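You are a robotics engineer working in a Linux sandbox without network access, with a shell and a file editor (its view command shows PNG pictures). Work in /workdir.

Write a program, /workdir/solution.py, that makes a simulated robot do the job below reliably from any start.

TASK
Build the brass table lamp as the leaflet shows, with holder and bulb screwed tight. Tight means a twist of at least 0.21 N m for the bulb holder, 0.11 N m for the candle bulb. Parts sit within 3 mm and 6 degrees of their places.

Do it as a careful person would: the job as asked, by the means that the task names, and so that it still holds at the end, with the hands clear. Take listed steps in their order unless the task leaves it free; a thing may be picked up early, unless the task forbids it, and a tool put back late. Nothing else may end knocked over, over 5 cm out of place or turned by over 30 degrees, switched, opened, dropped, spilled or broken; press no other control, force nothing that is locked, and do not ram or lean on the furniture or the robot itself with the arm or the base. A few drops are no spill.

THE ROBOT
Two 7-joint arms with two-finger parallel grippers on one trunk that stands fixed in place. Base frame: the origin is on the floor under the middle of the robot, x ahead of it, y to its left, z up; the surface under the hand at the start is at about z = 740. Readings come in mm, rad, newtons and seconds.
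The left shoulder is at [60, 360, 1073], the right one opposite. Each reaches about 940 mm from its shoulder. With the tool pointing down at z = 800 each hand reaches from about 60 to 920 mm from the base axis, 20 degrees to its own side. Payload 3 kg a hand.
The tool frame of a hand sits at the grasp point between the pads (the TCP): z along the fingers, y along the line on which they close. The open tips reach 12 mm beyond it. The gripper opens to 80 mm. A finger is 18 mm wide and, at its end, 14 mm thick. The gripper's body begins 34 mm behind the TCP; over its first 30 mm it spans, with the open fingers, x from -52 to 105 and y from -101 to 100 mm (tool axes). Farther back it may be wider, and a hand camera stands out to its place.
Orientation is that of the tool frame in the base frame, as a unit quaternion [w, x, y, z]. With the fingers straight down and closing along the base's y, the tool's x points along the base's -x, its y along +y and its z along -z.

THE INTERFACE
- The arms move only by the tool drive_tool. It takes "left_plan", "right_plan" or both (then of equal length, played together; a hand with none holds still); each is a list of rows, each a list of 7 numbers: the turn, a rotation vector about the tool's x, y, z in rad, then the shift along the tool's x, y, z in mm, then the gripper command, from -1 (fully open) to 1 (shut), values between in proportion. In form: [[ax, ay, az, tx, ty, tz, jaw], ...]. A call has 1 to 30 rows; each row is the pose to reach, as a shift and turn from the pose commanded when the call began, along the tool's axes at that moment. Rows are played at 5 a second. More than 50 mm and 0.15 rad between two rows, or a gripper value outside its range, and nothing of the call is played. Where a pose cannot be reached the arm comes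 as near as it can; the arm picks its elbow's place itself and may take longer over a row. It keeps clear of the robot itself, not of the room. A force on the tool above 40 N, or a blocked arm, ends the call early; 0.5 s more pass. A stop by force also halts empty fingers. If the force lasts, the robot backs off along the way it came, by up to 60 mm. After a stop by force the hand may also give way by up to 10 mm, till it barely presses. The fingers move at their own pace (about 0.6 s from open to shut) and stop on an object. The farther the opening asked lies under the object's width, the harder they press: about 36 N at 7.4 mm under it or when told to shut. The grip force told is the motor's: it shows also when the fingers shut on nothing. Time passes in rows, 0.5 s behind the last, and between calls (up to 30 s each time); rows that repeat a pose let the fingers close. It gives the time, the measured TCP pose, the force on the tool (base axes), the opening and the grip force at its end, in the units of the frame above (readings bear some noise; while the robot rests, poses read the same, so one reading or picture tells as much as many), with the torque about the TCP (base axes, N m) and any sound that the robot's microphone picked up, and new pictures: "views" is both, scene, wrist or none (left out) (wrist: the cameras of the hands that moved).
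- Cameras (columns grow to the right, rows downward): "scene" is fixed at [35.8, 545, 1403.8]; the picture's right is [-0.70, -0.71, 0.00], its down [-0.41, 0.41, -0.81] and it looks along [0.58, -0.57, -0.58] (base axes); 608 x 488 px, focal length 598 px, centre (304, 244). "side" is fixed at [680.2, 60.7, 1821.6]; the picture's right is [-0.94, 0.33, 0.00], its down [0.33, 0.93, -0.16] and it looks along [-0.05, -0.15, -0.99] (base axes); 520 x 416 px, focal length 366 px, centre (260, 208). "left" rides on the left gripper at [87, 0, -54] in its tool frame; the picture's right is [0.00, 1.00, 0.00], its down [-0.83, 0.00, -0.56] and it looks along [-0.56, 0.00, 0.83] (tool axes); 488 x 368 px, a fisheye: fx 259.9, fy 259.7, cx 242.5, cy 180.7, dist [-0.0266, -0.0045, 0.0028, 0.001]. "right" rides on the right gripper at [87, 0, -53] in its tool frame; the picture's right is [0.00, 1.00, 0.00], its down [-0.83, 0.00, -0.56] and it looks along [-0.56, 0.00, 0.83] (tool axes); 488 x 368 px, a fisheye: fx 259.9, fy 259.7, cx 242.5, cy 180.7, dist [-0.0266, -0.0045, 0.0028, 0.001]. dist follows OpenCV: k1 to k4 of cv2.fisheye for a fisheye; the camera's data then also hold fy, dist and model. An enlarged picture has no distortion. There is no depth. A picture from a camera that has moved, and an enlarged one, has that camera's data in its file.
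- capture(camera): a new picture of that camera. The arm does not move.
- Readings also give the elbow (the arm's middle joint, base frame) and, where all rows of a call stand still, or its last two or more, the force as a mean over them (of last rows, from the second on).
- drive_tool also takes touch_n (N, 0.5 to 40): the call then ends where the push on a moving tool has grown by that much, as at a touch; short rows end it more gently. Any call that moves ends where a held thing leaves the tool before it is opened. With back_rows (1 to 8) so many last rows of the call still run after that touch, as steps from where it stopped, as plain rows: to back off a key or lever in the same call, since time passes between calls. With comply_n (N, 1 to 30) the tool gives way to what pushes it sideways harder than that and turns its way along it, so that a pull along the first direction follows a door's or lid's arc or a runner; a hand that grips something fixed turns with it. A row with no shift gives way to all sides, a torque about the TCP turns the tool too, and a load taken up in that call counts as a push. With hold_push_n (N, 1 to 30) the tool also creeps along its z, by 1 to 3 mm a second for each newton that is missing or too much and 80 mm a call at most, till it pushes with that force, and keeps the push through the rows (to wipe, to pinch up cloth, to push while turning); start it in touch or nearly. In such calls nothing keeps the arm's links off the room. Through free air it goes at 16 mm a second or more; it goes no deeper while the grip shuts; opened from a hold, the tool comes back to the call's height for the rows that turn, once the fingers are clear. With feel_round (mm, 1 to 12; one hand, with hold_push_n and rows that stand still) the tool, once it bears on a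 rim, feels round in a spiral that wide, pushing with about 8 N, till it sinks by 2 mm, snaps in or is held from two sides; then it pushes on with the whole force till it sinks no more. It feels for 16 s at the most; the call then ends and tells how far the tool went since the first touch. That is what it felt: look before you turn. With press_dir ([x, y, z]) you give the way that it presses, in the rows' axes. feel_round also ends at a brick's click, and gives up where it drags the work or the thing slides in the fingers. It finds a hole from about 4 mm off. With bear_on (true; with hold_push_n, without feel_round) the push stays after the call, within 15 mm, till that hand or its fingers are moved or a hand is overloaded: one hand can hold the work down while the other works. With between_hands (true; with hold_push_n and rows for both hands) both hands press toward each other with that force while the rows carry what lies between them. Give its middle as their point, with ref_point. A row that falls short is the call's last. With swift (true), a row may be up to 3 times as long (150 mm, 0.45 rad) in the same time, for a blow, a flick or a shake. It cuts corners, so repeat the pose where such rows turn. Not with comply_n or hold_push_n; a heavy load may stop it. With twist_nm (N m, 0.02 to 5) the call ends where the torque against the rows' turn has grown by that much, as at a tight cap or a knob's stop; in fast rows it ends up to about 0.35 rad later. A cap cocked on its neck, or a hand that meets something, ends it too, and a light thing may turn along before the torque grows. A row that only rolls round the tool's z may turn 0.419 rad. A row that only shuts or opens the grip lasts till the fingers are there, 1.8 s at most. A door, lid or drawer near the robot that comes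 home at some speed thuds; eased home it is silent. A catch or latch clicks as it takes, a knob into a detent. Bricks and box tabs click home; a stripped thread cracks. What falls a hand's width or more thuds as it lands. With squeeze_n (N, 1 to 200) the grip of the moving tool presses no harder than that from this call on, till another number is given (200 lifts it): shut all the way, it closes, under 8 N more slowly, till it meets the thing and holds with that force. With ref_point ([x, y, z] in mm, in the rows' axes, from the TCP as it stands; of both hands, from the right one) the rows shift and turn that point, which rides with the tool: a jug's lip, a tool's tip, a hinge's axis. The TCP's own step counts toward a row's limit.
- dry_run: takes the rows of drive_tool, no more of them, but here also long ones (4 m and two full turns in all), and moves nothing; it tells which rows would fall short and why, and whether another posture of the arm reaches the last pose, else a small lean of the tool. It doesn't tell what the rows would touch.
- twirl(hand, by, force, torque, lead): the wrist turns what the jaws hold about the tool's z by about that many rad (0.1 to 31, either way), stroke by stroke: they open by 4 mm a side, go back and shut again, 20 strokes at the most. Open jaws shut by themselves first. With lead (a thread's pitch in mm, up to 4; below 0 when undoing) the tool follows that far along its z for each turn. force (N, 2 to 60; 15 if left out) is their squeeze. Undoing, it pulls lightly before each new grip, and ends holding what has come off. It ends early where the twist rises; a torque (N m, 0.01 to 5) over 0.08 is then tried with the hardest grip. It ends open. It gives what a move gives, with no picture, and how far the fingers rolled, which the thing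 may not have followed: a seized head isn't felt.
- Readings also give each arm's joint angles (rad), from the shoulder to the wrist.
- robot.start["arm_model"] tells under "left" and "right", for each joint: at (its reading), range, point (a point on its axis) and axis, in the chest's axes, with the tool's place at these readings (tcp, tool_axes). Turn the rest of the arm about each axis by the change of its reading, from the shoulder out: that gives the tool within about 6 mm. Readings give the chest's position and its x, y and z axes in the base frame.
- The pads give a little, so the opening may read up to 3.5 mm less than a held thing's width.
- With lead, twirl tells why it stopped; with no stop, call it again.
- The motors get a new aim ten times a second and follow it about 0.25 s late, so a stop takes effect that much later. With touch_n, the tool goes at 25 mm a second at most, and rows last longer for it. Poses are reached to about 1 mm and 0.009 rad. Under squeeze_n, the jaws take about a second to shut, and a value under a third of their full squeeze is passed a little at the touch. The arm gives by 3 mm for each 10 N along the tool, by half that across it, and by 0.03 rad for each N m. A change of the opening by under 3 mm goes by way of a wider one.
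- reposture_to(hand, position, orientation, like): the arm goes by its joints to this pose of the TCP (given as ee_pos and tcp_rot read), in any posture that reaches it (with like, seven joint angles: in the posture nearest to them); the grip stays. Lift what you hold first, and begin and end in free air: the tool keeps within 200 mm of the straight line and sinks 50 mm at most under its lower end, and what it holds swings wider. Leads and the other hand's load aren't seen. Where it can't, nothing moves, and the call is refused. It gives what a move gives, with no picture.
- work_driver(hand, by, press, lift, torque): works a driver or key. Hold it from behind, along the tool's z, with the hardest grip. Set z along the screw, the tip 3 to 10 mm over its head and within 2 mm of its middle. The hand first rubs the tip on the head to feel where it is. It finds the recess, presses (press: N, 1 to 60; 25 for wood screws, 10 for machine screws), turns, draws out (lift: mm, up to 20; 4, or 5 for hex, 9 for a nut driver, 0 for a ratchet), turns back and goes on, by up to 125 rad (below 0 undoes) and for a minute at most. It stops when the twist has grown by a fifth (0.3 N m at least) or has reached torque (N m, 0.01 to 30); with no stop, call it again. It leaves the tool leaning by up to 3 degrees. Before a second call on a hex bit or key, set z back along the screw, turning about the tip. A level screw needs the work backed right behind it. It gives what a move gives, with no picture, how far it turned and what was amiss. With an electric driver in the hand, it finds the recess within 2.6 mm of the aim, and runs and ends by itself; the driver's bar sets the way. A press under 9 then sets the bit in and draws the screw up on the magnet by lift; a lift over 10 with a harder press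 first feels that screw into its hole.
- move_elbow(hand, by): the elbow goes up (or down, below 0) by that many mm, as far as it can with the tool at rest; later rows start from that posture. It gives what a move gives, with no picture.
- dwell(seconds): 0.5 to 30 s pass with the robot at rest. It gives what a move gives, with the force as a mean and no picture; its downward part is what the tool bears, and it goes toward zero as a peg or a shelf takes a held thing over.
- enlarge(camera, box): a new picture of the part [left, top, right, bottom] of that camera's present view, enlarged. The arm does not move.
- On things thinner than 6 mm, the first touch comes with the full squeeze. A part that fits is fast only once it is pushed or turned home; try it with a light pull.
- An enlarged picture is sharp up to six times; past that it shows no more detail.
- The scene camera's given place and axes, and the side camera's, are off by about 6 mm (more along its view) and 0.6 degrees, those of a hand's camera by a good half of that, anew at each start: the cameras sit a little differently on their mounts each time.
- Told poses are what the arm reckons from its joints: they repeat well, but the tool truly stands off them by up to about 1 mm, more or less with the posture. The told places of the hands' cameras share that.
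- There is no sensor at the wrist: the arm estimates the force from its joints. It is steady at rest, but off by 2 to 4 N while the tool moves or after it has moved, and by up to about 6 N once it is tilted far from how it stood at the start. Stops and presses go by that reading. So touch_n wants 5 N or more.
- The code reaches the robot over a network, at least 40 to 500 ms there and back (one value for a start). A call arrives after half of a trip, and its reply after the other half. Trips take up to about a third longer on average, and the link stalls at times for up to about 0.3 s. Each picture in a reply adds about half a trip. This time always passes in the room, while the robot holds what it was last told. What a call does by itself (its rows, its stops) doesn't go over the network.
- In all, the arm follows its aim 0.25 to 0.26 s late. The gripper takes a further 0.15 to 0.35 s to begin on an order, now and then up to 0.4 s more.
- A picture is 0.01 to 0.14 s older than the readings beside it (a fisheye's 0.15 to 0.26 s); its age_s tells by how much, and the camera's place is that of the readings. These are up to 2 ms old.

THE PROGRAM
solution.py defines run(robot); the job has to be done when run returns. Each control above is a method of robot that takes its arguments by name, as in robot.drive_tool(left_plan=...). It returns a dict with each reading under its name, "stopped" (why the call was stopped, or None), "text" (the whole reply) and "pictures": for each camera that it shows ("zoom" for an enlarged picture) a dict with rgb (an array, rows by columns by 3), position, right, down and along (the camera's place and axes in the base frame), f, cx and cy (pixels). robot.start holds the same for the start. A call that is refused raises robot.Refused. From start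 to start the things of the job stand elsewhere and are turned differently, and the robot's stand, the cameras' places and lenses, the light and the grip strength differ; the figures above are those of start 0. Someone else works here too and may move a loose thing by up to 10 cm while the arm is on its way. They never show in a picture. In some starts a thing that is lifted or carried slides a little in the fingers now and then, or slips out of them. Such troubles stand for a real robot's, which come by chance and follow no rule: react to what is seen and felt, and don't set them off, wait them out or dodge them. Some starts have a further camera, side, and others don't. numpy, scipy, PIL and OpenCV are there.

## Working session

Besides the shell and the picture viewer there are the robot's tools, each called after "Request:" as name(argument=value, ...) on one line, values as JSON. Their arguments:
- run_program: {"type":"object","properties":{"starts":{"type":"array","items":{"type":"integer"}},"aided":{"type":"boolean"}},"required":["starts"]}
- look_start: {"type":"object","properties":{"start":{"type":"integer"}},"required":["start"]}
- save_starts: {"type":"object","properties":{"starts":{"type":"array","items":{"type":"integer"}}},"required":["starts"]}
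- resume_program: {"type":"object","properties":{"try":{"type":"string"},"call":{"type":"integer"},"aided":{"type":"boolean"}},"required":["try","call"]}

Start 0 reads:
time_s: 0.0
left_ee_pos: [514.0, 181.6, 1049.9]
left_tcp_rot: [0.001, 0.0, 1.0, -0.001]
left_ft_force: [0.0, 0.0, 0.0]
left_torque: [0.0, 0.0, 0.0]
left_finger_gap: 80.0
left_finger_force: 0.1
left_joint angles: [0.281, -0.155, 0.091, 2.304, 0.017, 0.991, 0.361]
left_elbow: [88.8, 344.2, 1398.0]
right_ee_pos: [601.6, -252.2, 1052.8]
right_tcp_rot: [0.0, 0.0, 1.0, 0.0]
right_ft_force: [0.0, 0.0, 0.0]
right_torque: [0.0, 0.0, 0.0]
right_finger_gap: 80.0
right_finger_force: 0.0
right_joint angles: [0.115, 0.031, 0.082, 2.079, -0.003, 1.03, 0.199]
right_elbow: [151.1, -342.8, 1385.9]
chest position: [0.0, -0.1, 1073.0]
chest axes: [[1.0, -0.0002, 0.0], [0.0002, 1.0, 0.0], [0.0, 0.0, 1.0]]
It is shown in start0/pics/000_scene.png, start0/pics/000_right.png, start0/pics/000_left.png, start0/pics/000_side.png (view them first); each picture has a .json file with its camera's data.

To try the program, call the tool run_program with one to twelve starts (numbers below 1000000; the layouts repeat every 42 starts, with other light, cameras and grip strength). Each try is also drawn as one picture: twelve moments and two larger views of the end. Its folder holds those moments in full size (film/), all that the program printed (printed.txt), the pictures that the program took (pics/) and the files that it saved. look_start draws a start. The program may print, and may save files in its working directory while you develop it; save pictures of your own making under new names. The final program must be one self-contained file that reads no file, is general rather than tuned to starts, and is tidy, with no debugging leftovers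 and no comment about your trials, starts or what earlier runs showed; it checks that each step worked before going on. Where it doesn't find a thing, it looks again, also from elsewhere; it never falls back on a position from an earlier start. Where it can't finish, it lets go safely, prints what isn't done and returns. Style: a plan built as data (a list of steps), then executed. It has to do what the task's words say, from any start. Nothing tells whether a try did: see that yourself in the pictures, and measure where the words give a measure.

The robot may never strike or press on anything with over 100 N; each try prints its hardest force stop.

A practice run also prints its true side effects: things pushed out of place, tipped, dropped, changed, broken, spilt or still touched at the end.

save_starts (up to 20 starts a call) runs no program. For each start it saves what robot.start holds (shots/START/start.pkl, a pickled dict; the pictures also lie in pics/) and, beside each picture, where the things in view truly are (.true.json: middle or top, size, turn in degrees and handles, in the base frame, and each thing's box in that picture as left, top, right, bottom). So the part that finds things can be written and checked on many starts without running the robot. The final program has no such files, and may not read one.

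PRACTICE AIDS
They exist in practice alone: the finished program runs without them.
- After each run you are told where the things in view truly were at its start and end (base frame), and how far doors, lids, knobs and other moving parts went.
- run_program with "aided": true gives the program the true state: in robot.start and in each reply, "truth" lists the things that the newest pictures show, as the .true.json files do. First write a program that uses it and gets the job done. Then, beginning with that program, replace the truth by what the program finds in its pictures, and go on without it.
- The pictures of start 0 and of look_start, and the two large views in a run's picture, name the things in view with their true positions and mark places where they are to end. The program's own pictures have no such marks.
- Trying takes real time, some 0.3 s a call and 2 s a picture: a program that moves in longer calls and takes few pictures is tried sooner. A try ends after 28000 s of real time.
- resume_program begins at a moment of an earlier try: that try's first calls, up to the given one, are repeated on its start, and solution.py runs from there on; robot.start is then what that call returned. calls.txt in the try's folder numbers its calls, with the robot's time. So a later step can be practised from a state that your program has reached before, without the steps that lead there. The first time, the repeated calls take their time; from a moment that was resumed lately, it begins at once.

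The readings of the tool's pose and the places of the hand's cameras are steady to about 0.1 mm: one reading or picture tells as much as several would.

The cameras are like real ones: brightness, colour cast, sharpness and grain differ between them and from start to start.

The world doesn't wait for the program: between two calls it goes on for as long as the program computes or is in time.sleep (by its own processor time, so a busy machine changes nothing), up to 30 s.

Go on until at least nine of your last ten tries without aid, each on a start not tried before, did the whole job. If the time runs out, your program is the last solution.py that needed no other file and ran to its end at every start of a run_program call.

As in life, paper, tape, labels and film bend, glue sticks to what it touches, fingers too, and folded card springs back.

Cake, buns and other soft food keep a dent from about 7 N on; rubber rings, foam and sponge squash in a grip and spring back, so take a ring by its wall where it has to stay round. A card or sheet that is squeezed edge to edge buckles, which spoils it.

```bash
cd /workdir; ls -laR . | head -50; for f in start0/pics/*.json; do echo $f; cat $f; echo; done; nproc; free -g
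```

```text
.:
total 16
drwxr-xr-x  4 agent agent 4096 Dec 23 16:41 .
drwxr-xr-x 22 root  root  4096 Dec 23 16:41 ..
drwxr-xr-x  2 agent agent 4096 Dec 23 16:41 pics
drwxr-xr-x  3 agent agent 4096 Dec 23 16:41 start0

./pics:
total 8
drwxr-xr-x 2 agent agent 4096 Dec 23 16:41 .
drwxr-xr-x 4 agent agent 4096 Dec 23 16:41 ..

./start0:
total 12
drwxr-xr-x 3 agent agent 4096 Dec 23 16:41 .
drwxr-xr-x 4 agent agent 4096 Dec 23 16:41 ..
drwxr-xr-x 2 agent agent 4096 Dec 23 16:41 pics

./start0/pics:
total 1148
drwxr-xr-x 2 agent agent   4096 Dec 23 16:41 .
drwxr-xr-x 3 agent agent   4096 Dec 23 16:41 ..
-rw-r--r-- 1 agent agent    269 Jan  1  1970 000_left.json
-rw-r--r-- 1 agent agent 204962 Jan  1  1970 000_left.png
-rw-r--r-- 1 agent agent    272 Jan  1  1970 000_right.json
-rw-r--r-- 1 agent agent 233769 Jan  1  1970 000_right.png
-rw-r--r-- 1 agent agent    196 Jan  1  1970 000_scene.json
-rw-r--r-- 1 agent agent 374571 Jan  1  1970 000_scene.png
-rw-r--r-- 1 agent agent    194 Jan  1  1970 000_side.json
-rw-r--r-- 1 agent agent 324991 Jan  1  1970 000_side.png
start0/pics/000_left.json
{"position": [427.4, 181.9, 1103.3], "right": [0.0001, 1.0, -0.001], "down": [0.8266, 0.0006, 0.5628], "along": [0.5628, -0.0009, -0.8266], "f": 259.9, "cx": 242.5, "cy": 180.7, "fy": 259.7, "dist": [-0.0266, -0.0045, 0.0028, 0.001], "model": "fisheye", "age_s": 0.188}
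start0/pics/000_right.json
{"position": [515.6, -252.1, 1105.3], "right": [-0.0006, 1.0, -0.0005], "down": [0.8266, 0.0008, 0.5628], "along": [0.5628, -0.0001, -0.8266], "f": 259.9, "cx": 242.5, "cy": 180.7, "fy": 259.7, "dist": [-0.0266, -0.0045, 0.0028, 0.001], "model": "fisheye", "age_s": 0.223}
start0/pics/000_scene.json
{"position": [35.8, 545.0, 1403.8], "right": [-0.7031, -0.7111, 0.0], "down": [-0.4143, 0.4097, -0.8127], "along": [0.5779, -0.5714, -0.5827], "f": 598.4, "cx": 304.0, "cy": 244.0, "age_s": 0.103}
start0/pics/000_side.json
{"position": [680.2, 60.7, 1821.6], "right": [-0.943, 0.3327, 0.0], "down": [0.3285, 0.9312, -0.1578], "along": [-0.0525, -0.1488, -0.9875], "f": 366.2, "cx": 260.0, "cy": 208.0, "age_s": 0.087}
2
               total        used        free      shared  buff/cache   available
Mem:               3           0           3           0           0           3
Swap:              0           0           0
```

View /workdir/start0/pics/000_scene.png

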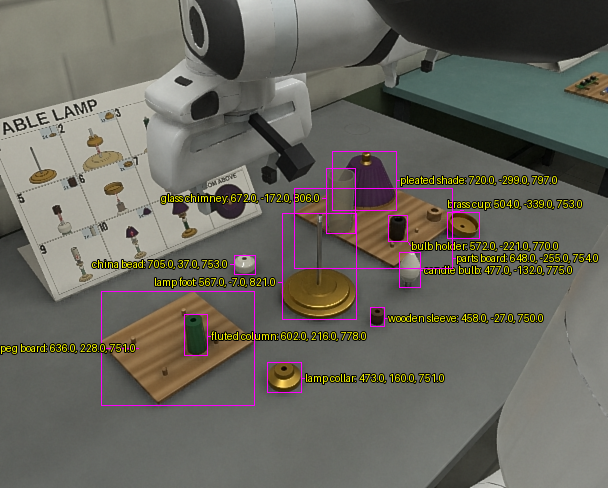

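View /workdir/start0/pics/000_right.png

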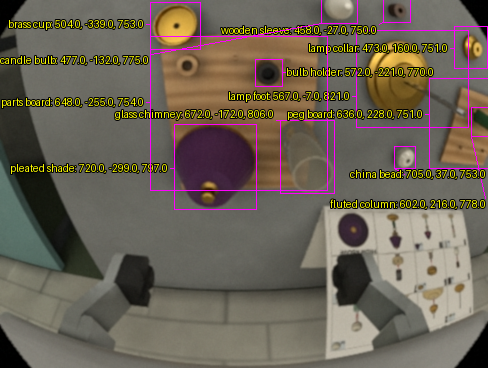

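View /workdir/start0/pics/000_left.png

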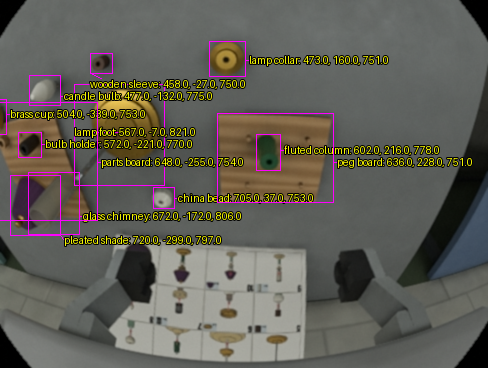

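View /workdir/start0/pics/000_side.png

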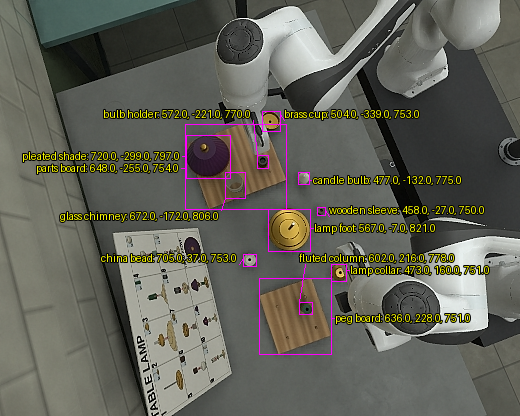

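Request:
save_starts(starts=[0,1,2,3,4,5,6,7,8,9,10,11,12,13,14,15,16,17,18,19])

```text
shots/0: start.pkl, pics/000_scene.true.json, pics/000_right.true.json, pics/000_left.true.json, pics/000_side.true.json
shots/1: start.pkl, pics/000_scene.true.json, pics/000_right.true.json, pics/000_left.true.json, pics/000_side.true.json
shots/2: start.pkl, pics/000_scene.true.json, pics/000_right.true.json, pics/000_left.true.json, pics/000_side.true.json
shots/3: start.pkl, pics/000_scene.true.json, pics/000_right.true.json, pics/000_left.true.json, pics/000_side.true.json
shots/4: start.pkl, pics/000_scene.true.json, pics/000_right.true.json, pics/000_left.true.json, pics/000_side.true.json
shots/5: start.pkl, pics/000_scene.true.json, pics/000_right.true.json, pics/000_left.true.json, pics/000_side.true.json
shots/6: start.pkl, pics/000_scene.true.json, pics/000_right.true.json, pics/000_left.true.json, pics/000_side.true.json
shots/7: start.pkl, pics/000_scene.true.json, pics/000_right.true.json, pics/000_left.true.json, pics/000_side.true.json
shots/8: start.pkl, pics/000_scene.true.json, pics/000_right.true.json, pics/000_left.true.json, pics/000_side.true.json
shots/9: start.pkl, pics/000_scene.true.json, pics/000_right.true.json, pics/000_left.true.json, pics/000_side.true.json
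shots/10: start.pkl, pics/000_scene.true.json, pics/000_right.true.json, pics/000_left.true.json, pics/000_side.true.json
shots/11: start.pkl, pics/000_scene.true.json, pics/000_right.true.json, pics/000_left.true.json, pics/000_side.true.json
shots/12: start.pkl, pics/000_scene.true.json, pics/000_right.true.json, pics/000_left.true.json, pics/000_side.true.json
shots/13: start.pkl, pics/000_scene.true.json, pics/000_right.true.json, pics/000_left.true.json, pics/000_side.true.json
shots/14: start.pkl, pics/000_scene.true.json, pics/000_right.true.json, pics/000_left.true.json, pics/000_side.true.json
shots/15: start.pkl, pics/000_scene.true.json, pics/000_right.true.json, pics/000_left.true.json, pics/000_side.true.json
shots/16: start.pkl, pics/000_scene.true.json, pics/000_right.true.json, pics/000_left.true.json, pics/000_side.true.json
shots/17: start.pkl, pics/000_scene.true.json, pics/000_right.true.json, pics/000_left.true.json, pics/000_side.true.json
shots/18: start.pkl, pics/000_scene.true.json, pics/000_right.true.json, pics/000_left.true.json, pics/000_side.true.json
shots/19: start.pkl, pics/000_scene.true.json, pics/000_right.true.json, pics/000_left.true.json, pics/000_side.true.json
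```

Request:
look_start(start=1)

```text
time_s: 0.0
left_ee_pos: [584.3, 248.1, 1036.2]
left_tcp_rot: [0.0, 0.0, 1.0, 0.0]
left_ft_force: [0.0, 0.0, 0.0]
left_torque: [0.0, 0.0, 0.0]
left_finger_gap: 80.0
left_finger_force: 0.1
left_joint angles: [0.136, 0.002, 0.075, 2.161, -0.002, 0.979, 0.211]
left_elbow: [141.0, 343.0, 1389.0]
right_ee_pos: [471.6, -203.4, 1074.0]
right_tcp_rot: [0.001, 0.001, 1.0, 0.001]
right_ft_force: [0.0, 0.0, 0.0]
right_torque: [0.0, 0.0, 0.0]
right_finger_gap: 80.0
right_finger_force: 0.1
right_joint angles: [0.206, -0.328, 0.148, 2.412, 0.056, 1.054, 0.321]
right_elbow: [33.0, -353.2, 1397.9]
chest position: [0.1, 0.0, 1072.9]
chest axes: [[1.0, -0.0002, 0.0], [0.0002, 1.0, 0.0], [0.0, 0.0, 1.0]]
pictures: runs/002_start1/pics/000_scene.png, runs/002_start1/pics/000_right.png, runs/002_start1/pics/000_left.png, runs/002_start1/pics/000_side.png
```

```bash
cd /workdir; ls shots/0 shots/0/pics; python3 -c "
import json
for c in ['scene','left']:
  d=json.load(open('shots/0/pics/000_%s.true.json'%c))
  print(json.dumps(d,indent=None))
import pickle
s=pickle.load(open('shots/0/start.pkl','rb'))
for k,v in s.items():
  if k=='pictures':
    for c,p in v.items(): print(c,{kk:(vv.shape if hasattr(vv,'shape') and kk=='rgb' else vv) for kk,vv in p.items()})
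  else: print(k,v)
"
```

```text
shots/0:
pics
start.pkl

shots/0/pics:
000_left.json
000_left.png
000_left.true.json
000_right.json
000_right.png
000_right.true.json
000_scene.json
000_scene.png
000_scene.true.json
000_side.json
000_side.png
000_side.true.json
{"time_s": 0.0, "things": [{"name": "lamp foot", "centre": [567.0, -7.0, 821.0], "size": [124.0, 124.0, 161.0], "yaw": -104.0, "tilt": 0, "foot_top_z": [740.0, 901.0], "box": [282, 213, 356, 319]}, {"name": "lamp collar", "centre": [473.0, 160.0, 751.0], "size": [48.0, 48.0, 22.0], "yaw": 171.0, "tilt": 0, "foot_top_z": [740.0, 762.0], "box": [267, 362, 301, 392]}, {"name": "fluted column", "centre": [602.0, 216.0, 778.0], "size": [30.0, 30.0, 56.0], "yaw": -129.0, "tilt": 0, "foot_top_z": [750.0, 806.0], "box": [184, 314, 207, 355]}, {"name": "china bead", "centre": [705.0, 37.0, 753.0], "size": [36.0, 36.0, 26.0], "yaw": -159.0, "tilt": 0, "foot_top_z": [740.0, 766.0], "box": [234, 255, 255, 274]}, {"name": "wooden sleeve", "centre": [458.0, -27.0, 750.0], "size": [22.0, 22.0, 20.0], "yaw": 20.0, "tilt": 0, "foot_top_z": [740.0, 760.0], "box": [370, 307, 384, 326]}, {"name": "brass cup", "centre": [504.0, -339.0, 753.0], "size": [58.0, 57.0, 15.0], "yaw": 123.0, "tilt": 12, "foot_top_z": [738.0, 769.0], "box": [447, 212, 479, 238]}, {"name": "glass chimney", "centre": [672.0, -172.0, 806.0], "size": [50.0, 49.0, 112.0], "yaw": -173.0, "tilt": 0, "foot_top_z": [750.0, 862.0], "box": [326, 168, 355, 233]}, {"name": "pleated shade", "centre": [720.0, -299.0, 797.0], "size": [132.0, 132.0, 94.0], "yaw": 104.0, "tilt": 0, "foot_top_z": [750.0, 844.0], "box": [332, 151, 396, 210]}, {"name": "bulb holder", "centre": [572.0, -221.0, 770.0], "size": [30.0, 30.0, 40.0], "yaw": -39.0, "tilt": 0, "foot_top_z": [750.0, 790.0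], "box": [388, 215, 407, 241]}, {"name": "candle bulb", "centre": [477.0, -132.0, 775.0], "size": [33.0, 33.0, 70.0], "yaw": -179.0, "tilt": 0, "foot_top_z": [740.0, 810.0], "box": [399, 252, 420, 287]}, {"name": "parts board", "centre": [648.0, -255.0, 754.0], "size": [216.0, 250.0, 28.0], "yaw": -89.0, "tilt": 0, "foot_top_z": [740.0, 768.0], "box": [294, 188, 452, 268]}, {"name": "peg board", "centre": [636.0, 228.0, 751.0], "size": [170.0, 160.0, 22.0], "yaw": -91.0, "tilt": 0, "foot_top_z": [740.0, 762.0], "box": [101, 291, 254, 405]}]}
{"time_s": 0.0, "things": [{"name": "lamp foot", "centre": [567.0, -7.0, 821.0], "size": [124.0, 124.0, 161.0], "yaw": -104.0, "tilt": 0, "foot_top_z": [740.0, 901.0], "box": [74, 84, 164, 185]}, {"name": "lamp collar", "centre": [473.0, 160.0, 751.0], "size": [48.0, 48.0, 22.0], "yaw": 171.0, "tilt": 0, "foot_top_z": [740.0, 762.0], "box": [209, 41, 245, 76]}, {"name": "fluted column", "centre": [602.0, 216.0, 778.0], "size": [30.0, 30.0, 56.0], "yaw": -129.0, "tilt": 0, "foot_top_z": [750.0, 806.0], "box": [256, 134, 280, 170]}, {"name": "china bead", "centre": [705.0, 37.0, 753.0], "size": [36.0, 36.0, 26.0], "yaw": -159.0, "tilt": 0, "foot_top_z": [740.0, 766.0], "box": [153, 187, 174, 208]}, {"name": "wooden sleeve", "centre": [458.0, -27.0, 750.0], "size": [22.0, 22.0, 20.0], "yaw": 20.0, "tilt": 0, "foot_top_z": [740.0, 760.0], "box": [90, 53, 112, 73]}, {"name": "brass cup", "centre": [504.0, -339.0, 753.0], "size": [58.0, 57.0, 15.0], "yaw": 123.0, "tilt": 12, "foot_top_z": [738.0, 769.0], "box": [-17, 99, 6, 134]}, {"name": "glass chimney", "centre": [672.0, -172.0, 806.0], "size": [50.0, 49.0, 112.0], "yaw": -173.0, "tilt": 0, "foot_top_z": [750.0, 862.0], "box": [28, 172, 79, 234]}, {"name": "pleated shade", "centre": [720.0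, -299.0, 797.0], "size": [132.0, 132.0, 94.0], "yaw": 104.0, "tilt": 0, "foot_top_z": [750.0, 844.0], "box": [10, 175, 60, 235]}, {"name": "bulb holder", "centre": [572.0, -221.0, 770.0], "size": [30.0, 30.0, 40.0], "yaw": -39.0, "tilt": 0, "foot_top_z": [750.0, 790.0], "box": [18, 132, 41, 157]}, {"name": "candle bulb", "centre": [477.0, -132.0, 775.0], "size": [33.0, 33.0, 70.0], "yaw": -179.0, "tilt": 0, "foot_top_z": [740.0, 810.0], "box": [29, 75, 60, 105]}, {"name": "parts board", "centre": [648.0, -255.0, 754.0], "size": [216.0, 250.0, 28.0], "yaw": -89.0, "tilt": 0, "foot_top_z": [740.0, 768.0], "box": [-8, 102, 97, 220]}, {"name": "peg board", "centre": [636.0, 228.0, 751.0], "size": [170.0, 160.0, 22.0], "yaw": -91.0, "tilt": 0, "foot_top_z": [740.0, 762.0], "box": [217, 113, 333, 202]}]}
stopped None
text time_s: 0.0
left_ee_pos: [514.0, 181.6, 1049.9]
left_tcp_rot: [0.001, 0.0, 1.0, -0.001]
left_ft_force: [0.0, 0.0, 0.0]
left_torque: [0.0, 0.0, 0.0]
left_finger_gap: 80.0
left_finger_force: 0.1
left_joint angles: [0.281, -0.155, 0.091, 2.304, 0.017, 0.991, 0.361]
left_elbow: [88.8, 344.2, 1398.0]
right_ee_pos: [601.6, -252.2, 1052.8]
right_tcp_rot: [0.0, 0.0, 1.0, 0.0]
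right_ft_force: [0.0, 0.0, 0.0]
right_torque: [0.0, 0.0, 0.0]
right_finger_gap: 80.0
right_finger_force: 0.0
right_joint angles: [0.115, 0.031, 0.082, 2.079, -0.003, 1.03, 0.199]
right_elbow: [151.1, -342.8, 1385.9]
chest position: [0.0, -0.1, 1073.0]
chest axes: [[1.0, -0.0002, 0.0], [0.0002, 1.0, 0.0], [0.0, 0.0, 1.0]]
time_s 0.0
left_ee_pos [514.0, 181.6, 1049.9]
left_tcp_rot [0.001, 0.0, 1.0, -0.001]
left_ft_force [0.0, 0.0, 0.0]
left_torque [0.0, 0.0, 0.0]
left_finger_gap 80.0
left_finger_force 0.1
left_joint angles [0.281, -0.155, 0.091, 2.304, 0.017, 0.991, 0.361]
left_elbow [88.8, 344.2, 1398.0]
right_ee_pos [601.6, -252.2, 1052.8]
right_tcp_rot [0.0, 0.0, 1.0, 0.0]
right_ft_force [0.0, 0.0, 0.0]
right_torque [0.0, 0.0, 0.0]
right_finger_gap 80.0
right_finger_force 0.0
right_joint angles [0.115, 0.031, 0.082, 2.079, -0.003, 1.03, 0.199]
right_elbow [151.1, -342.8, 1385.9]
chest position [0.0, -0.1, 1073.0]
chest axes [[1.0, -0.0002, 0.0], [0.0002, 1.0, 0.0], [0.0, 0.0, 1.0]]
scene {'position': array([  35.8,  545. , 1403.8]), 'right': array([-0.7031, -0.7111,  0.    ]), 'down': array([-0.4143,  0.4097, -0.8127]), 'along': array([ 0.5779, -0.5714, -0.5827]), 'f': 598.4, 'cx': 304.0, 'cy': 244.0, 'age_s': 0.103, 'rgb': (488, 608, 3)}
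right {'position': array([ 515.6, -252.1, 1105.3]), 'right': array([-6.e-04,  1.e+00, -5.e-04]), 'down': array([8.266e-01, 8.000e-04, 5.628e-01]), 'along': array([ 5.628e-01, -1.000e-04, -8.266e-01]), 'f': 259.9, 'cx': 242.5, 'cy': 180.7, 'fy': 259.7, 'dist': array([-0.0266, -0.0045,  0.0028,  0.001 ]), 'model': 'fisheye', 'age_s': 0.223, 'rgb': (368, 488, 3)}
left {'position': array([ 427.4,  181.9, 1103.3]), 'right': array([ 1.e-04,  1.e+00, -1.e-03]), 'down': array([8.266e-01, 6.000e-04, 5.628e-01]), 'along': array([ 0.5628, -0.0009, -0.8266]), 'f': 259.9, 'cx': 242.5, 'cy': 180.7, 'fy': 259.7, 'dist': array([-0.0266, -0.0045,  0.0028,  0.001 ]), 'model': 'fisheye', 'age_s': 0.188, 'rgb': (368, 488, 3)}
side {'position': array([ 680.2,   60.7, 1821.6]), 'right': array([-0.943 ,  0.3327,  0.    ]), 'down': array([ 0.3285,  0.9312, -0.1578]), 'along': array([-0.0525, -0.1488, -0.9875]), 'f': 366.2, 'cx': 260.0, 'cy': 208.0, 'age_s': 0.087, 'rgb': (416, 520, 3)}
arm_model {'left': {'at': [0.28047, -0.15516, 0.09093, 2.30436, 0.01745, 0.99065, 0.36076], 'range': [[-2.86234, 2.86234], [-1.72788, 1.72788], [-2.86234, 2.86234], [0.10472, 3.03687], [-2.86234, 2.86234], [-0.57596, 3.12414], [-3.64774, 2.07694]], 'point': [[60.0, 360.0, 0.0], [60.0, 360.0, 0.0], [13.1, 373.5, 312.2], [89.0, 343.8, 324.9], [431.4, 213.1, 183.8], [431.4, 213.1, 183.8], [513.9, 181.9, 76.9]], 'axis': [[0.0, 0.0, -1.0], [0.2768, 0.9609, 0.0], [0.1484, -0.0428, -0.988], [0.3618, 0.9321, 0.014], [-0.783, 0.2957, 0.5472], [0.3529, 0.9357, -0.0006], [-0.0009, 0.001, 1.0]], 'slides': [False, False, False, False, False, False, False], 'tcp': [514.0, 181.8, -23.1], 'tool_axes': [[-1.0, -0.0001, -0.0009], [-0.0001, 1.0, -0.001], [0.0009, -0.001, -1.0]]}, 'right': {'at': [0.11484, 0.03124, 0.08255, 2.07921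, -0.00349, 1.03044, 0.19879], 'range': [[-2.86234, 2.86234], [-1.72788, 1.72788], [-2.86234, 2.86234], [0.10472, 3.03687], [-2.86234, 2.86234], [-0.57596, 3.12414], [-3.64774, 2.07694]], 'point': [[60.0, -360.0, 0.0], [60.0, -360.0, 0.0], [69.8, -358.9, 315.8], [150.7, -342.7, 313.3], [515.2, -269.4, 186.7], [515.2, -269.4, 186.7], [601.5, -252.0, 79.8]], 'axis': [[0.0, 0.0, 1.0], [-0.1147, 0.9934, 0.0], [0.0311, 0.0036, 0.9995], [-0.1962, 0.9806, 0.0026], [0.8409, 0.1696, -0.5139], [-0.198, 0.9802, -0.0004], [0.0006, -0.0003, -1.0]], 'slides': [False, False, False, False, False, False, False], 'tcp': [601.6, -252.0, -20.2], 'tool_axes': [[-1.0, -0.0005, -0.0006], [-0.0005, 1.0, -0.0003], [0.0006, -0.0003, -1.0]]}}
```

View /workdir/runs/002_start1/pics/000_scene.png

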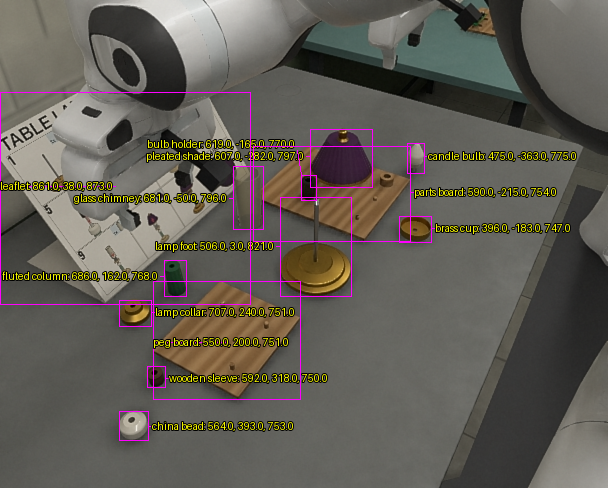

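Request:
save_starts(starts=[20,21,22,23,24,25,26,27,28,29,30,31,32,33,34,35,36,37,38,39])

```text
shots/20: start.pkl, pics/000_scene.true.json, pics/000_right.true.json, pics/000_left.true.json, pics/000_side.true.json
shots/21: start.pkl, pics/000_scene.true.json, pics/000_right.true.json, pics/000_left.true.json, pics/000_side.true.json
shots/22: start.pkl, pics/000_scene.true.json, pics/000_right.true.json, pics/000_left.true.json, pics/000_side.true.json
shots/23: start.pkl, pics/000_scene.true.json, pics/000_right.true.json, pics/000_left.true.json, pics/000_side.true.json
shots/24: start.pkl, pics/000_scene.true.json, pics/000_right.true.json, pics/000_left.true.json, pics/000_side.true.json
shots/25: start.pkl, pics/000_scene.true.json, pics/000_right.true.json, pics/000_left.true.json, pics/000_side.true.json
shots/26: start.pkl, pics/000_scene.true.json, pics/000_right.true.json, pics/000_left.true.json, pics/000_side.true.json
shots/27: start.pkl, pics/000_scene.true.json, pics/000_right.true.json, pics/000_left.true.json, pics/000_side.true.json
shots/28: start.pkl, pics/000_scene.true.json, pics/000_right.true.json, pics/000_left.true.json, pics/000_side.true.json
shots/29: start.pkl, pics/000_scene.true.json, pics/000_right.true.json, pics/000_left.true.json, pics/000_side.true.json
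shots/30: start.pkl, pics/000_scene.true.json, pics/000_right.true.json, pics/000_left.true.json, pics/000_side.true.json
shots/31: start.pkl, pics/000_scene.true.json, pics/000_right.true.json, pics/000_left.true.json, pics/000_side.true.json
shots/32: start.pkl, pics/000_scene.true.json, pics/000_right.true.json, pics/000_left.true.json, pics/000_side.true.json
shots/33: start.pkl, pics/000_scene.true.json, pics/000_right.true.json, pics/000_left.true.json, pics/000_side.true.json
shots/34: start.pkl, pics/000_scene.true.json, pics/000_right.true.json, pics/000_left.true.json, pics/000_side.true.json
shots/35: start.pkl, pics/000_scene.true.json, pics/000_right.true.json, pics/000_left.true.json, pics/000_side.true.json
shots/36: start.pkl, pics/000_scene.true.json, pics/000_right.true.json, pics/000_left.true.json, pics/000_side.true.json
shots/37: start.pkl, pics/000_scene.true.json, pics/000_right.true.json, pics/000_left.true.json, pics/000_side.true.json
shots/38: start.pkl, pics/000_scene.true.json, pics/000_right.true.json, pics/000_left.true.json, pics/000_side.true.json
shots/39: start.pkl, pics/000_scene.true.json, pics/000_right.true.json, pics/000_left.true.json, pics/000_side.true.json
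```

Request:
save_starts(starts=[40,41,42,43,84,85])

```text
shots/40: start.pkl, pics/000_scene.true.json, pics/000_right.true.json, pics/000_left.true.json, pics/000_side.true.json
shots/41: start.pkl, pics/000_scene.true.json, pics/000_right.true.json, pics/000_left.true.json, pics/000_side.true.json
shots/42: start.pkl, pics/000_scene.true.json, pics/000_right.true.json, pics/000_left.true.json, pics/000_side.true.json
shots/43: start.pkl, pics/000_scene.true.json, pics/000_right.true.json, pics/000_left.true.json, pics/000_side.true.json
shots/84: start.pkl, pics/000_scene.true.json, pics/000_right.true.json, pics/000_left.true.json, pics/000_side.true.json
shots/85: start.pkl, pics/000_scene.true.json, pics/000_right.true.json, pics/000_left.true.json, pics/000_side.true.json
```

```bash
cd /workdir; mkdir -p dev; cat > dev/truth.py <<'E'
import json,glob,pickle,os
def truth(s):
    T={}
    for f in sorted(glob.glob('/workdir/shots/%d/pics/*.true.json'%s)):
        for t in json.load(open(f))['things']:
            T.setdefault(t['name'],t)
    return T
def start(s):
    return pickle.load(open('/workdir/shots/%d/start.pkl'%s,'rb'))
STARTS=sorted(int(d) for d in os.listdir('/workdir/shots'))
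E
python3 -c "
import sys; sys.path.insert(0,'dev')
from truth import *
names=[]
for s in STARTS:
    for n in truth(s):
        if n not in names: names.append(n)
print(names)
for n in names:
    print('==',n)
    out=[]
    for s in STARTS:
        t=truth(s).get(n)
        if t: out.append('%d:(%d,%d z%d-%d t%d%s)'%(s,t['centre'][0],t['centre'][1],*t['foot_top_z'],t['tilt'],' y%d'%t['yaw'] if 'board' in n or 'leaf' in n else ''))
        else: out.append('%d:-'%s)
    print(' '.join(out))
    print(set(tuple(truth(s)[n]['size']) for s in STARTS if n in truth(s)))
"
```

```text
['lamp foot', 'lamp collar', 'fluted column', 'china bead', 'wooden sleeve', 'brass cup', 'glass chimney', 'pleated shade', 'bulb holder', 'candle bulb', 'parts board', 'peg board', 'leaflet']
== lamp foot
0:(567,-7 z740-901 t0) 1:(506,3 z740-901 t0) 2:(680,18 z740-901 t0) 3:(714,-75 z740-901 t0) 4:(597,4 z740-901 t0) 5:(562,104 z740-901 t0) 6:(586,60 z740-901 t0) 7:(558,-94 z740-901 t0) 8:(498,152 z740-901 t0) 9:(609,-80 z740-901 t0) 10:(661,-77 z740-901 t0) 11:(593,-8 z740-901 t0) 12:(633,47 z740-901 t0) 13:(359,23 z740-901 t0) 14:(598,-93 z740-901 t0) 15:(384,58 z740-901 t0) 16:(540,50 z740-901 t0) 17:(446,-105 z740-901 t0) 18:(590,-50 z740-901 t0) 19:(576,106 z740-901 t0) 20:(601,24 z740-901 t0) 21:(464,48 z740-901 t0) 22:(661,58 z740-901 t0) 23:(660,-96 z740-901 t0) 24:(633,-8 z740-901 t0) 25:(552,15 z740-901 t0) 26:(539,-23 z740-901 t0) 27:(667,52 z740-901 t0) 28:(422,-51 z740-901 t0) 29:(394,-62 z740-901 t0) 30:(583,-52 z740-901 t0) 31:(522,-95 z740-901 t0) 32:(713,-42 z740-901 t0) 33:(560,3 z740-901 t0) 34:(636,-57 z740-901 t0) 35:(706,65 z740-901 t0) 36:(513,-36 z740-901 t0) 37:(720,-41 z740-901 t0) 38:(412,24 z740-901 t0) 39:(517,-41 z740-901 t0) 40:(692,7 z740-901 t0) 41:(648,94 z740-901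 t0) 42:(567,-7 z740-901 t0) 43:(506,3 z740-901 t0) 84:(567,-7 z740-901 t0) 85:(506,3 z740-901 t0)
{(124.0, 124.0, 161.0)}
== lamp collar
0:(473,160 z740-762 t0) 1:(707,240 z740-762 t0) 2:(492,219 z740-762 t0) 3:(578,233 z740-762 t0) 4:(623,333 z740-762 t0) 5:(792,155 z740-762 t0) 6:(371,9 z740-762 t0) 7:(395,-6 z740-762 t0) 8:(636,522 z740-762 t0) 9:(759,-4 z740-762 t0) 10:(445,17 z740-762 t0) 11:(722,239 z740-762 t0) 12:(779,152 z740-762 t0) 13:(372,172 z740-762 t0) 14:(387,-31 z740-762 t0) 15:(380,201 z740-762 t0) 16:(701,146 z740-762 t0) 17:(559,267 z740-762 t0) 18:(745,-56 z740-762 t0) 19:(842,422 z740-762 t0) 20:(458,-7 z740-762 t0) 21:(685,229 z740-762 t0) 22:(687,397 z740-762 t0) 23:(688,247 z740-762 t0) 24:(527,132 z740-762 t0) 25:(378,46 z740-762 t0) 26:(666,-68 z740-762 t0) 27:(801,257 z740-762 t0) 28:(682,171 z750-772 t0) 29:(344,206 z740-762 t0) 30:(724,312 z740-762 t0) 31:(675,-60 z740-762 t0) 32:(425,77 z740-762 t0) 33:(798,216 z740-762 t0) 34:(826,189 z740-762 t0) 35:(745,230 z740-762 t0) 36:(794,29 z740-762 t0) 37:(487,24 z740-762 t0) 38:(758,170 z740-762 t0) 39:(804,135 z740-762 t0) 40:(400,76 z740-762 t0) 41:(664,444 z740-762 t0) 42:(473,160 z740-762 t0) 43:(707,240 z740-762 t0) 84:(473,160 z740-762 t0) 85:(707,240 z740-762 t0)
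{(48.0, 48.0, 22.0)}
== fluted column
0:(602,216 z750-806 t0) 1:(686,162 z740-796 t0) 2:(720,267 z732-773 t92) 3:(451,109 z740-796 t0) 4:(347,131 z732-773 t92) 5:(892,128 z740-796 t0) 6:(539,414 z732-773 t92) 7:(618,222 z740-796 t0) 8:(371,287 z740-796 t0) 9:(656,265 z740-796 t0) 10:(676,102 z750-806 t0) 11:(627,354 z740-796 t0) 12:(784,43 z740-796 t0) 13:(732,154 z740-796 t0) 14:(369,65 z740-796 t0) 15:(666,63 z740-796 t0) 16:(533,209 z750-806 t0) 17:(418,83 z740-796 t0) 18:(376,124 z740-796 t0) 19:(700,275 z750-806 t0) 20:(449,247 z732-773 t92) 21:(568,227 z750-806 t0) 22:(604,246 z750-806 t0) 23:(397,80 z740-796 t0) 24:(847,-48 z740-796 t0) 25:(738,138 z732-773 t92) 26:(383,136 z740-796 t0) 27:(658,306 z750-806 t0) 28:(567,-77 z740-796 t0) 29:(748,141 z740-796 t0) 30:(743,163 z750-806 t0) 31:(771,-12 z740-796 t0) 32:(483,295 z740-796 t0) 33:(814,96 z740-796 t0) 34:(732,173 z740-796 t0) 35:(455,355 z740-796 t0) 36:(662,-76 z740-796 t0) 37:(538,282 z740-796 t0) 38:(483,272 z740-796 t0) 39:(754,-50 z740-796 t0) 40:(721,241 z732-773 t92) 41:(594,413 z732-773 t92) 42:(602,216 z750-806 t0) 43:(686,162 z740-796 t0) 84:(602,216 z750-806 t0) 85:(686,162 z740-796 t0)
{(30.0, 30.0, 56.0)}
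== china bead
0:(705,37 z740-766 t0) 1:(564,393 z740-766 t0) 2:(613,349 z740-766 t0) 3:(809,53 z740-766 t0) 4:(471,342 z740-766 t0) 5:(569,292 z750-776 t0) 6:(742,54 z740-766 t0) 7:(683,-28 z740-766 t0) 8:(445,269 z740-766 t0) 9:(470,222 z740-766 t0) 10:(769,38 z740-766 t0) 11:(401,-6 z740-766 t0) 12:(504,191 z740-766 t0) 13:(578,267 z750-776 t0) 14:(544,255 z740-766 t0) 15:(411,346 z740-766 t0) 16:(368,268 z732-781 t94) 17:(616,-52 z740-766 t0) 18:(713,223 z740-766 t0) 19:(498,439 z740-766 t0) 20:(495,384 z733-781 t88) 21:(345,80 z740-766 t0) 22:(533,54 z740-766 t0) 23:(457,6 z740-766 t0) 24:(745,92 z740-766 t0) 25:(494,278 z740-766 t0) 26:(745,281 z740-766 t0) 27:(530,102 z740-766 t0) 28:(419,121 z740-766 t0) 29:(543,-37 z740-766 t0) 30:(769,29 z740-766 t0) 31:(435,50 z740-766 t0) 32:(549,-80 z740-766 t0) 33:(452,213 z740-766 t0) 34:(626,145 z750-776 t0) 35:(679,375 z740-766 t0) 36:(439,172 z740-766 t0) 37:(556,-54 z740-766 t0) 38:(786,277 z740-766 t0) 39:(661,78 z750-776 t0) 40:(540,282 z750-776 t0) 41:(718,274 z750-776 t0) 42:(705,37 z740-766 t0) 43:(564,393 z740-766 t0) 84:(705,38 z740-766 t0) 85:(564,393 z740-766 t0)
{(36.0, 36.0, 26.0)}
== wooden sleeve
0:(458,-27 z740-760 t0) 1:(592,318 z740-760 t0) 2:(429,-15 z740-760 t0) 3:(436,-57 z740-760 t0) 4:(612,223 z740-760 t0) 5:(635,357 z750-770 t0) 6:(449,30 z740-760 t0) 7:(690,-113 z740-760 t0) 8:(768,162 z740-760 t0) 9:(693,58 z736-765 t90) 10:(762,-99 z740-760 t0) 11:(484,236 z736-765 t90) 12:(705,267 z750-770 t0) 13:(521,63 z740-760 t0) 14:(704,120 z740-760 t0) 15:(681,243 z740-760 t0) 16:(693,247 z740-760 t0) 17:(610,15 z750-770 t0) 18:(378,179 z740-760 t0) 19:(530,246 z740-760 t0) 20:(706,-29 z740-760 t0) 21:(684,114 z740-760 t0) 22:(784,126 z740-760 t0) 23:(489,73 z740-760 t0) 24:(440,190 z740-760 t0) 25:(748,210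 z740-760 t0) 26:(581,204 z750-770 t0) 27:(456,209 z740-760 t0) 28:(453,218 z740-760 t0) 29:(425,90 z740-760 t0) 30:(584,204 z740-760 t0) 31:(704,31 z736-765 t90) 32:(449,215 z740-760 t0) 33:(767,111 z740-760 t0) 34:(486,-1 z740-760 t0) 35:(510,124 z740-760 t0) 36:(632,27 z740-760 t0) 37:(605,178 z750-770 t0) 38:(462,-143 z740-760 t0) 39:(684,-48 z740-760 t0) 40:(763,148 z740-760 t0) 41:(735,418 z740-760 t0) 42:(458,-27 z740-760 t0) 43:(592,318 z740-760 t0) 84:(458,-27 z740-760 t0) 85:(592,318 z740-760 t0)
{(22.0, 22.0, 20.0)}
== brass cup
0:(504,-339 z738-769 t12) 1:(396,-183 z740-755 t0) 2:(538,-37 z740-755 t0) 3:(794,-210 z750-765 t0) 4:(371,-23 z740-755 t0) 5:(546,-47 z740-755 t0) 6:(637,-59 z750-765 t0) 7:(399,-191 z740-755 t0) 8:(699,145 z740-755 t0) 9:(373,-165 z740-755 t0) 10:(458,-328 z740-755 t0) 11:(716,47 z740-755 t0) 12:(572,-89 z750-765 t0) 13:(694,-67 z736-776 t18) 14:(688,-236 z750-765 t0) 15:(434,-113 z740-755 t0) 16:(334,-180 z740-755 t0) 17:(715,-141 z740-755 t0) 18:(456,32 z740-755 t0) 19:(482,-148 z740-755 t0) 20:(427,-94 z740-755 t0) 21:(350,-125 z740-755 t0) 22:(399,-153 z740-755 t0) 23:(499,-146 z740-755 t0) 24:(478,-99 z740-755 t0) 25:(384,-62 z740-755 t0) 26:(510,-154 z738-769 t12) 27:(450,4 z740-755 t0) 28:(316,-305 z740-755 t0) 29:(387,-376 z740-755 t0) 30:(521,-385 z740-755 t0) 31:(592,-492 z740-755 t0) 32:(707,-436 z740-755 t0) 33:(723,11 z740-755 t0) 34:(483,-99 z740-755 t0) 35:(799,-210 z737-770 t13) 36:(518,-307 z740-755 t0) 37:(583,-418 z737-775 t18) 38:(667,-28 z740-755 t0) 39:(563,-206 z740-755 t0) 40:(424,-254 z750-765 t0) 41:(823,141 z740-755 t0) 42:(504,-339 z738-769 t12) 43:(397,-183 z740-755 t0) 84:(505,-339 z738-769 t12) 85:(396,-183 z740-755 t0)
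{(58.0, 57.0, 15.0)}
== glass chimney
0:(672,-172 z750-862 t0) 1:(681,-50 z740-852 t0) 2:(461,52 z740-852 t0) 3:(639,-191 z750-862 t0) 4:(515,-167 z750-862 t0) 5:(746,71 z740-852 t0) 6:(426,133 z740-852 t0) 7:(428,-284 z740-852 t0) 8:(535,-252 z740-852 t0) 9:(355,-263 z740-852 t0) 10:(402,-83 z740-852 t0) 11:(336,-137 z740-852 t0) 12:(473,-300 z740-852 t0) 13:(644,29 z740-852 t0) 14:(342,-348 z740-852 t0) 15:(626,31 z736-794 t90) 16:(398,76 z740-852 t0) 17:(473,-335 z750-862 t0) 18:(775,-89 z731-799 t90) 19:(708,110 z740-852 t0) 20:(729,120 z740-852 t0) 21:(596,58 z740-852 t0) 22:(758,-16 z736-794 t90) 23:(454,-232 z740-852 t0) 24:(642,-151 z750-862 t0) 25:(742,8 z740-852 t0) 26:(608,-416 z740-852 t0) 27:(792,117 z740-852 t0) 28:(561,-191 z750-862 t0) 29:(400,-215 z740-852 t0) 30:(495,-169 z740-852 t0) 31:(713,-236 z750-862 t0) 32:(621,-184 z750-862 t0) 33:(493,-177 z740-852 t0) 34:(640,-186 z750-862 t0) 35:(496,-10 z740-852 t0) 36:(848,-91 z732-797 t90) 37:(651,-315 z750-862 t0) 38:(521,-234 z750-862 t0) 39:(836,45 z740-852 t0) 40:(450,-35 z740-852 t0) 41:(854,32 z740-852 t0) 42:(672,-172 z750-862 t0) 43:(681,-50 z740-852 t0) 84:(672,-172 z750-862 t0) 85:(681,-50 z740-852 t0)
{(50.0, 49.0, 112.0)}
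== pleated shade
0:(720,-299 z750-844 t0) 1:(607,-282 z750-844 t0) 2:(693,-342 z739-853 t8) 3:(764,-330 z750-844 t0) 4:(662,-404 z737-850 t6) 5:(820,-128 z750-844 t0) 6:(625,-202 z750-844 t0) 7:(638,-488 z737-849 t6) 8:(728,-181 z737-850 t6) 9:(672,-505 z738-849 t6) 10:(692,-390 z750-844 t0) 11:(767,-309 z737-852 t7) 12:(735,-195 z750-844 t0) 13:(642,-248 z750-844 t0) 14:(644,-422 z750-844 t0) 15:(646,-226 z750-844 t0) 16:(650,-286 z750-844 t0) 17:(688,-431 z740-847 t6) 18:(509,-405 z739-846 t5) 19:(810,-214 z738-848 t6) 20:(626,-329 z737-854 t8) 21:(706,-263 z737-849 t6) 22:(798,-279 z738-849 t6) 23:(703,-400 z750-844 t0) 24:(726,-318 z750-844 t0) 25:(687,-147 z750-844 t0) 26:(686,-279 z750-844 t0) 27:(718,-156 z750-844 t0) 28:(659,-419 z737-852 t7) 29:(662,-398 z750-844 t0) 30:(783,-385 z737-851 t6) 31:(729,-416 z740-850 t7) 32:(670,-287 z750-844 t0) 33:(812,-346 z739-848 t6) 34:(789,-366 z738-849 t6) 35:(670,-227 z750-844 t0) 36:(750,-283 z750-844 t0) 37:(797,-405 z737-852 t7) 38:(700,-387 z740-850 t7) 39:(808,-425 z737-850 t6) 40:(565,-174 z750-844 t0) 41:(801,-257 z739-851 t7) 42:(720,-299 z750-844 t0) 43:(607,-282 z750-844 t0) 84:(720,-299 z750-844 t0) 85:(607,-282 z750-844 t0)
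{(132.0, 132.0, 94.0)}
== bulb holder
0:(572,-221 z750-790 t0) 1:(619,-165 z750-790 t0) 2:(768,-82 z736-774 t90) 3:(504,-158 z740-780 t0) 4:(347,-238 z740-780 t0) 5:(675,-141 z750-790 t0) 6:(630,-342 z740-780 t0) 7:(333,-326 z740-780 t0) 8:(673,73 z740-780 t0) 9:(516,-201 z740-780 t0) 10:(382,-321 z740-780 t0) 11:(467,109 z740-780 t0) 12:(815,-18 z740-780 t0) 13:(556,-6 z740-780 t0) 14:(435,-163 z740-780 t0) 15:(548,65 z740-780 t0) 16:(646,14 z740-780 t0) 17:(610,-145 z740-780 t0) 18:(691,-252 z750-790 t0) 19:(843,128 z740-780 t0) 20:(738,-111 z750-790 t0) 21:(710,-131 z750-790 t0) 22:(421,19 z740-780 t0) 23:(422,-413 z740-780 t0) 24:(741,-55 z740-780 t0) 25:(565,-377 z740-780 t0) 26:(705,33 z740-780 t0) 27:(405,-114 z740-780 t0) 28:(353,-189 z740-780 t0) 29:(606,-105 z740-780 t0) 30:(689,-3 z740-780 t0) 31:(369,-305 z740-780 t0) 32:(561,-200 z750-790 t0) 33:(696,-98 z740-780 t0) 34:(751,-49 z740-780 t0) 35:(380,-16 z740-780 t0) 36:(787,-15 z740-780 t0) 37:(577,14 z740-780 t0) 38:(451,-334 z740-780 t0) 39:(658,-246 z750-790 t0) 40:(540,2 z740-780 t0) 41:(481,-24 z740-780 t0) 42:(572,-221 z750-790 t0) 43:(619,-165 z750-790 t0) 84:(572,-221 z750-790 t0) 85:(619,-165 z750-790 t0)
{(30.0, 30.0, 40.0)}
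== candle bulb
0:(477,-132 z740-810 t0) 1:(475,-363 z740-810 t0) 2:(572,-379 z740-810 t0) 3:(509,-315 z740-810 t0) 4:(754,-257 z740-810 t0) 5:(671,-265 z740-810 t0) 6:(775,-74 z740-810 t0) 7:(723,-237 z750-820 t0) 8:(466,-178 z740-810 t0) 9:(717,-290 z750-820 t0) 10:(497,-73 z740-810 t0) 11:(631,-292 z750-820 t0) 12:(711,-297 z740-810 t0) 13:(401,-209 z740-810 t0) 14:(439,-318 z740-810 t0) 15:(722,-43 z740-810 t0) 16:(428,-138 z740-810 t0) 17:(478,-445 z740-810 t0) 18:(472,-246 z740-810 t0) 19:(559,-29 z740-810 t0) 20:(497,-312 z740-810 t0) 21:(688,-35 z740-810 t0) 22:(620,-340 z740-810 t0) 23:(715,-263 z750-820 t0) 24:(499,16 z740-810 t0) 25:(502,-228 z740-810 t0) 26:(772,-131 z740-810 t0) 27:(553,-275 z740-810 t0) 28:(434,-189 z740-810 t0) 29:(522,-323 z750-820 t0) 30:(722,-88 z740-810 t0) 31:(594,-371 z750-820 t0) 32:(457,-302 z740-810 t0) 33:(617,-370 z740-810 t0) 34:(621,-411 z740-810 t0) 35:(483,-200 z740-810 t0) 36:(624,-422 z740-810 t0) 37:(522,-246 z740-810 t0) 38:(754,-192 z750-820 t0) 39:(624,-175 z740-810 t0) 40:(535,-365 z740-810 t0) 41:(633,-254 z740-810 t0) 42:(477,-132 z740-810 t0) 43:(475,-363 z740-810 t0) 84:(477,-132 z740-810 t0) 85:(475,-363 z740-810 t0)
{(33.0, 33.0, 70.0)}
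== parts board
0:(648,-255 z740-768 t0 y-89) 1:(590,-215 z740-768 t0 y-90) 2:(629,-225 z740-768 t0 y-88) 3:(703,-286 z740-768 t0 y-89) 4:(614,-260 z740-768 t0 y-88) 5:(740,-115 z740-768 t0 y-90) 6:(640,-165 z740-768 t0 y-90) 7:(609,-342 z740-768 t0 y-89) 8:(640,-65 z740-768 t0 y-90) 9:(666,-360 z740-768 t0 y-89) 10:(663,-303 z740-768 t0 y-92) 11:(647,-254 z740-768 t0 y-80) 12:(690,-165 z740-768 t0 y-90) 13:(605,-176 z740-768 t0 y-94) 14:(590,-315 z740-768 t0 y-90) 15:(590,-165 z740-768 t0 y-90) 16:(605,-185 z740-768 t0 y-95) 17:(590,-315 z740-768 t0 y-90) 18:(641,-261 z740-768 t0 y-87) 19:(708,-98 z740-768 t0 y-90) 20:(636,-207 z740-768 t0 y-89) 21:(597,-159 z740-768 t0 y-93) 22:(657,-208 z740-768 t0 y-89) 23:(653,-321 z740-768 t0 y-87) 24:(698,-253 z740-768 t0 y-97) 25:(642,-193 z740-768 t0 y-90) 26:(645,-244 z740-768 t0 y-97) 27:(690,-165 z740-768 t0 y-90) 28:(595,-288 z740-768 t0 y-87) 29:(606,-292 z740-768 t0 y-89) 30:(746,-247 z740-768 t0 y-89) 31:(654,-310 z740-768 t0 y-90) 32:(624,-259 z740-768 t0 y-88) 33:(699,-249 z740-768 t0 y-92) 34:(690,-265 z740-768 t0 y-90) 35:(657,-171 z740-768 t0 y-90) 36:(706,-252 z740-768 t0 y-91) 37:(711,-310 z740-768 t0 y-90) 38:(633,-267 z740-768 t0 y-90) 39:(755,-280 z740-768 t0 y-92) 40:(545,-213 z740-768 t0 y-86) 41:- 42:(648,-255 z740-768 t0 y-89) 43:(590,-215 z740-768 t0 y-90) 84:(648,-254 z740-768 t0 y-89) 85:(590,-215 z740-768 t0 y-90)
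{(216.0, 250.0, 28.0)}
== peg board
0:(636,228 z740-762 t0 y-91) 1:(550,200 z740-762 t0 y-90) 2:(600,200 z740-762 t0 y-90) 3:(650,100 z740-762 t0 y-90) 4:(469,199 z740-762 t0 y-90) 5:(656,341 z740-762 t0 y-105) 6:(577,277 z740-762 t0 y-100) 7:(550,100 z740-762 t0 y-90) 8:(600,350 z740-762 t0 y-90) 9:(600,100 z740-762 t0 y-90) 10:(622,96 z740-762 t0 y-92) 11:(594,197 z740-762 t0 y-88) 12:(650,250 z740-762 t0 y-90) 13:(550,250 z740-762 t0 y-90) 14:(550,100 z740-762 t0 y-90) 15:(550,250 z740-762 t0 y-90) 16:(472,264 z740-762 t0 y-103) 17:(551,97 z740-762 t0 y-95) 18:(600,150 z740-762 t0 y-90) 19:(650,300 z740-762 t0 y-90) 20:(562,290 z740-762 t0 y-76) 21:(550,254 z740-762 t0 y-90) 22:(603,239 z740-762 t0 y-97) 23:(600,100 z740-762 t0 y-90) 24:(650,200 z740-762 t0 y-90) 25:(621,188 z740-762 t0 y-94) 26:(590,163 z740-762 t0 y-85) 27:(650,250 z740-762 t0 y-90) 28:(600,146 z740-762 t0 y-102) 29:(550,150 z740-762 t0 y-90) 30:(700,150 z740-762 t0 y-90) 31:(600,100 z740-762 t0 y-90) 32:(600,150 z740-762 t0 y-90) 33:(650,200 z740-762 t0 y-90) 34:(602,163 z740-762 t0 y-90) 35:(600,250 z740-762 t0 y-90) 36:(650,150 z740-762 t0 y-90) 37:(650,150 z740-762 t0 y-90) 38:(600,150 z740-762 t0 y-90) 39:(641,160 z740-762 t0 y-96) 40:(600,200 z740-762 t0 y-90) 41:(676,282 z740-762 t0 y-85) 42:(636,228 z740-762 t0 y-91) 43:(550,200 z740-762 t0 y-90) 84:(636,229 z740-762 t0 y-91) 85:(550,200 z740-762 t0 y-90)
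{(170.0, 160.0, 22.0)}
== leaflet
0:- 1:(861,38 z740-1005 t0 y-90) 2:- 3:- 4:- 5:- 6:- 7:(837,35 z740-1005 t0 y-88) 8:- 9:- 10:- 11:(871,116 z740-1005 t0 y-91) 12:- 13:(905,101 z740-1005 t0 y-86) 14:(871,-40 z740-1005 t0 y-84) 15:(870,-10 z740-1005 t0 y-92) 16:(888,22 z740-1005 t0 y-92) 17:(864,-41 z740-1005 t0 y-90) 18:- 19:- 20:- 21:(868,148 z740-1005 t0 y-95) 22:- 23:- 24:- 25:(916,113 z740-1005 t0 y-83) 26:(953,-26 z740-1005 t0 y-100) 27:- 28:- 29:(888,-133 z740-1005 t0 y-85) 30:- 31:- 32:- 33:(957,36 z740-1005 t0 y-93) 34:- 35:- 36:- 37:- 38:(943,-11 z740-1005 t0 y-80) 39:- 40:(904,123 z740-1005 t0 y-90) 41:- 42:(934,98 z740-1005 t0 y-95) 43:(861,38 z740-1005 t0 y-90) 84:- 85:-
{(420.0, 193.0, 265.0)}
```

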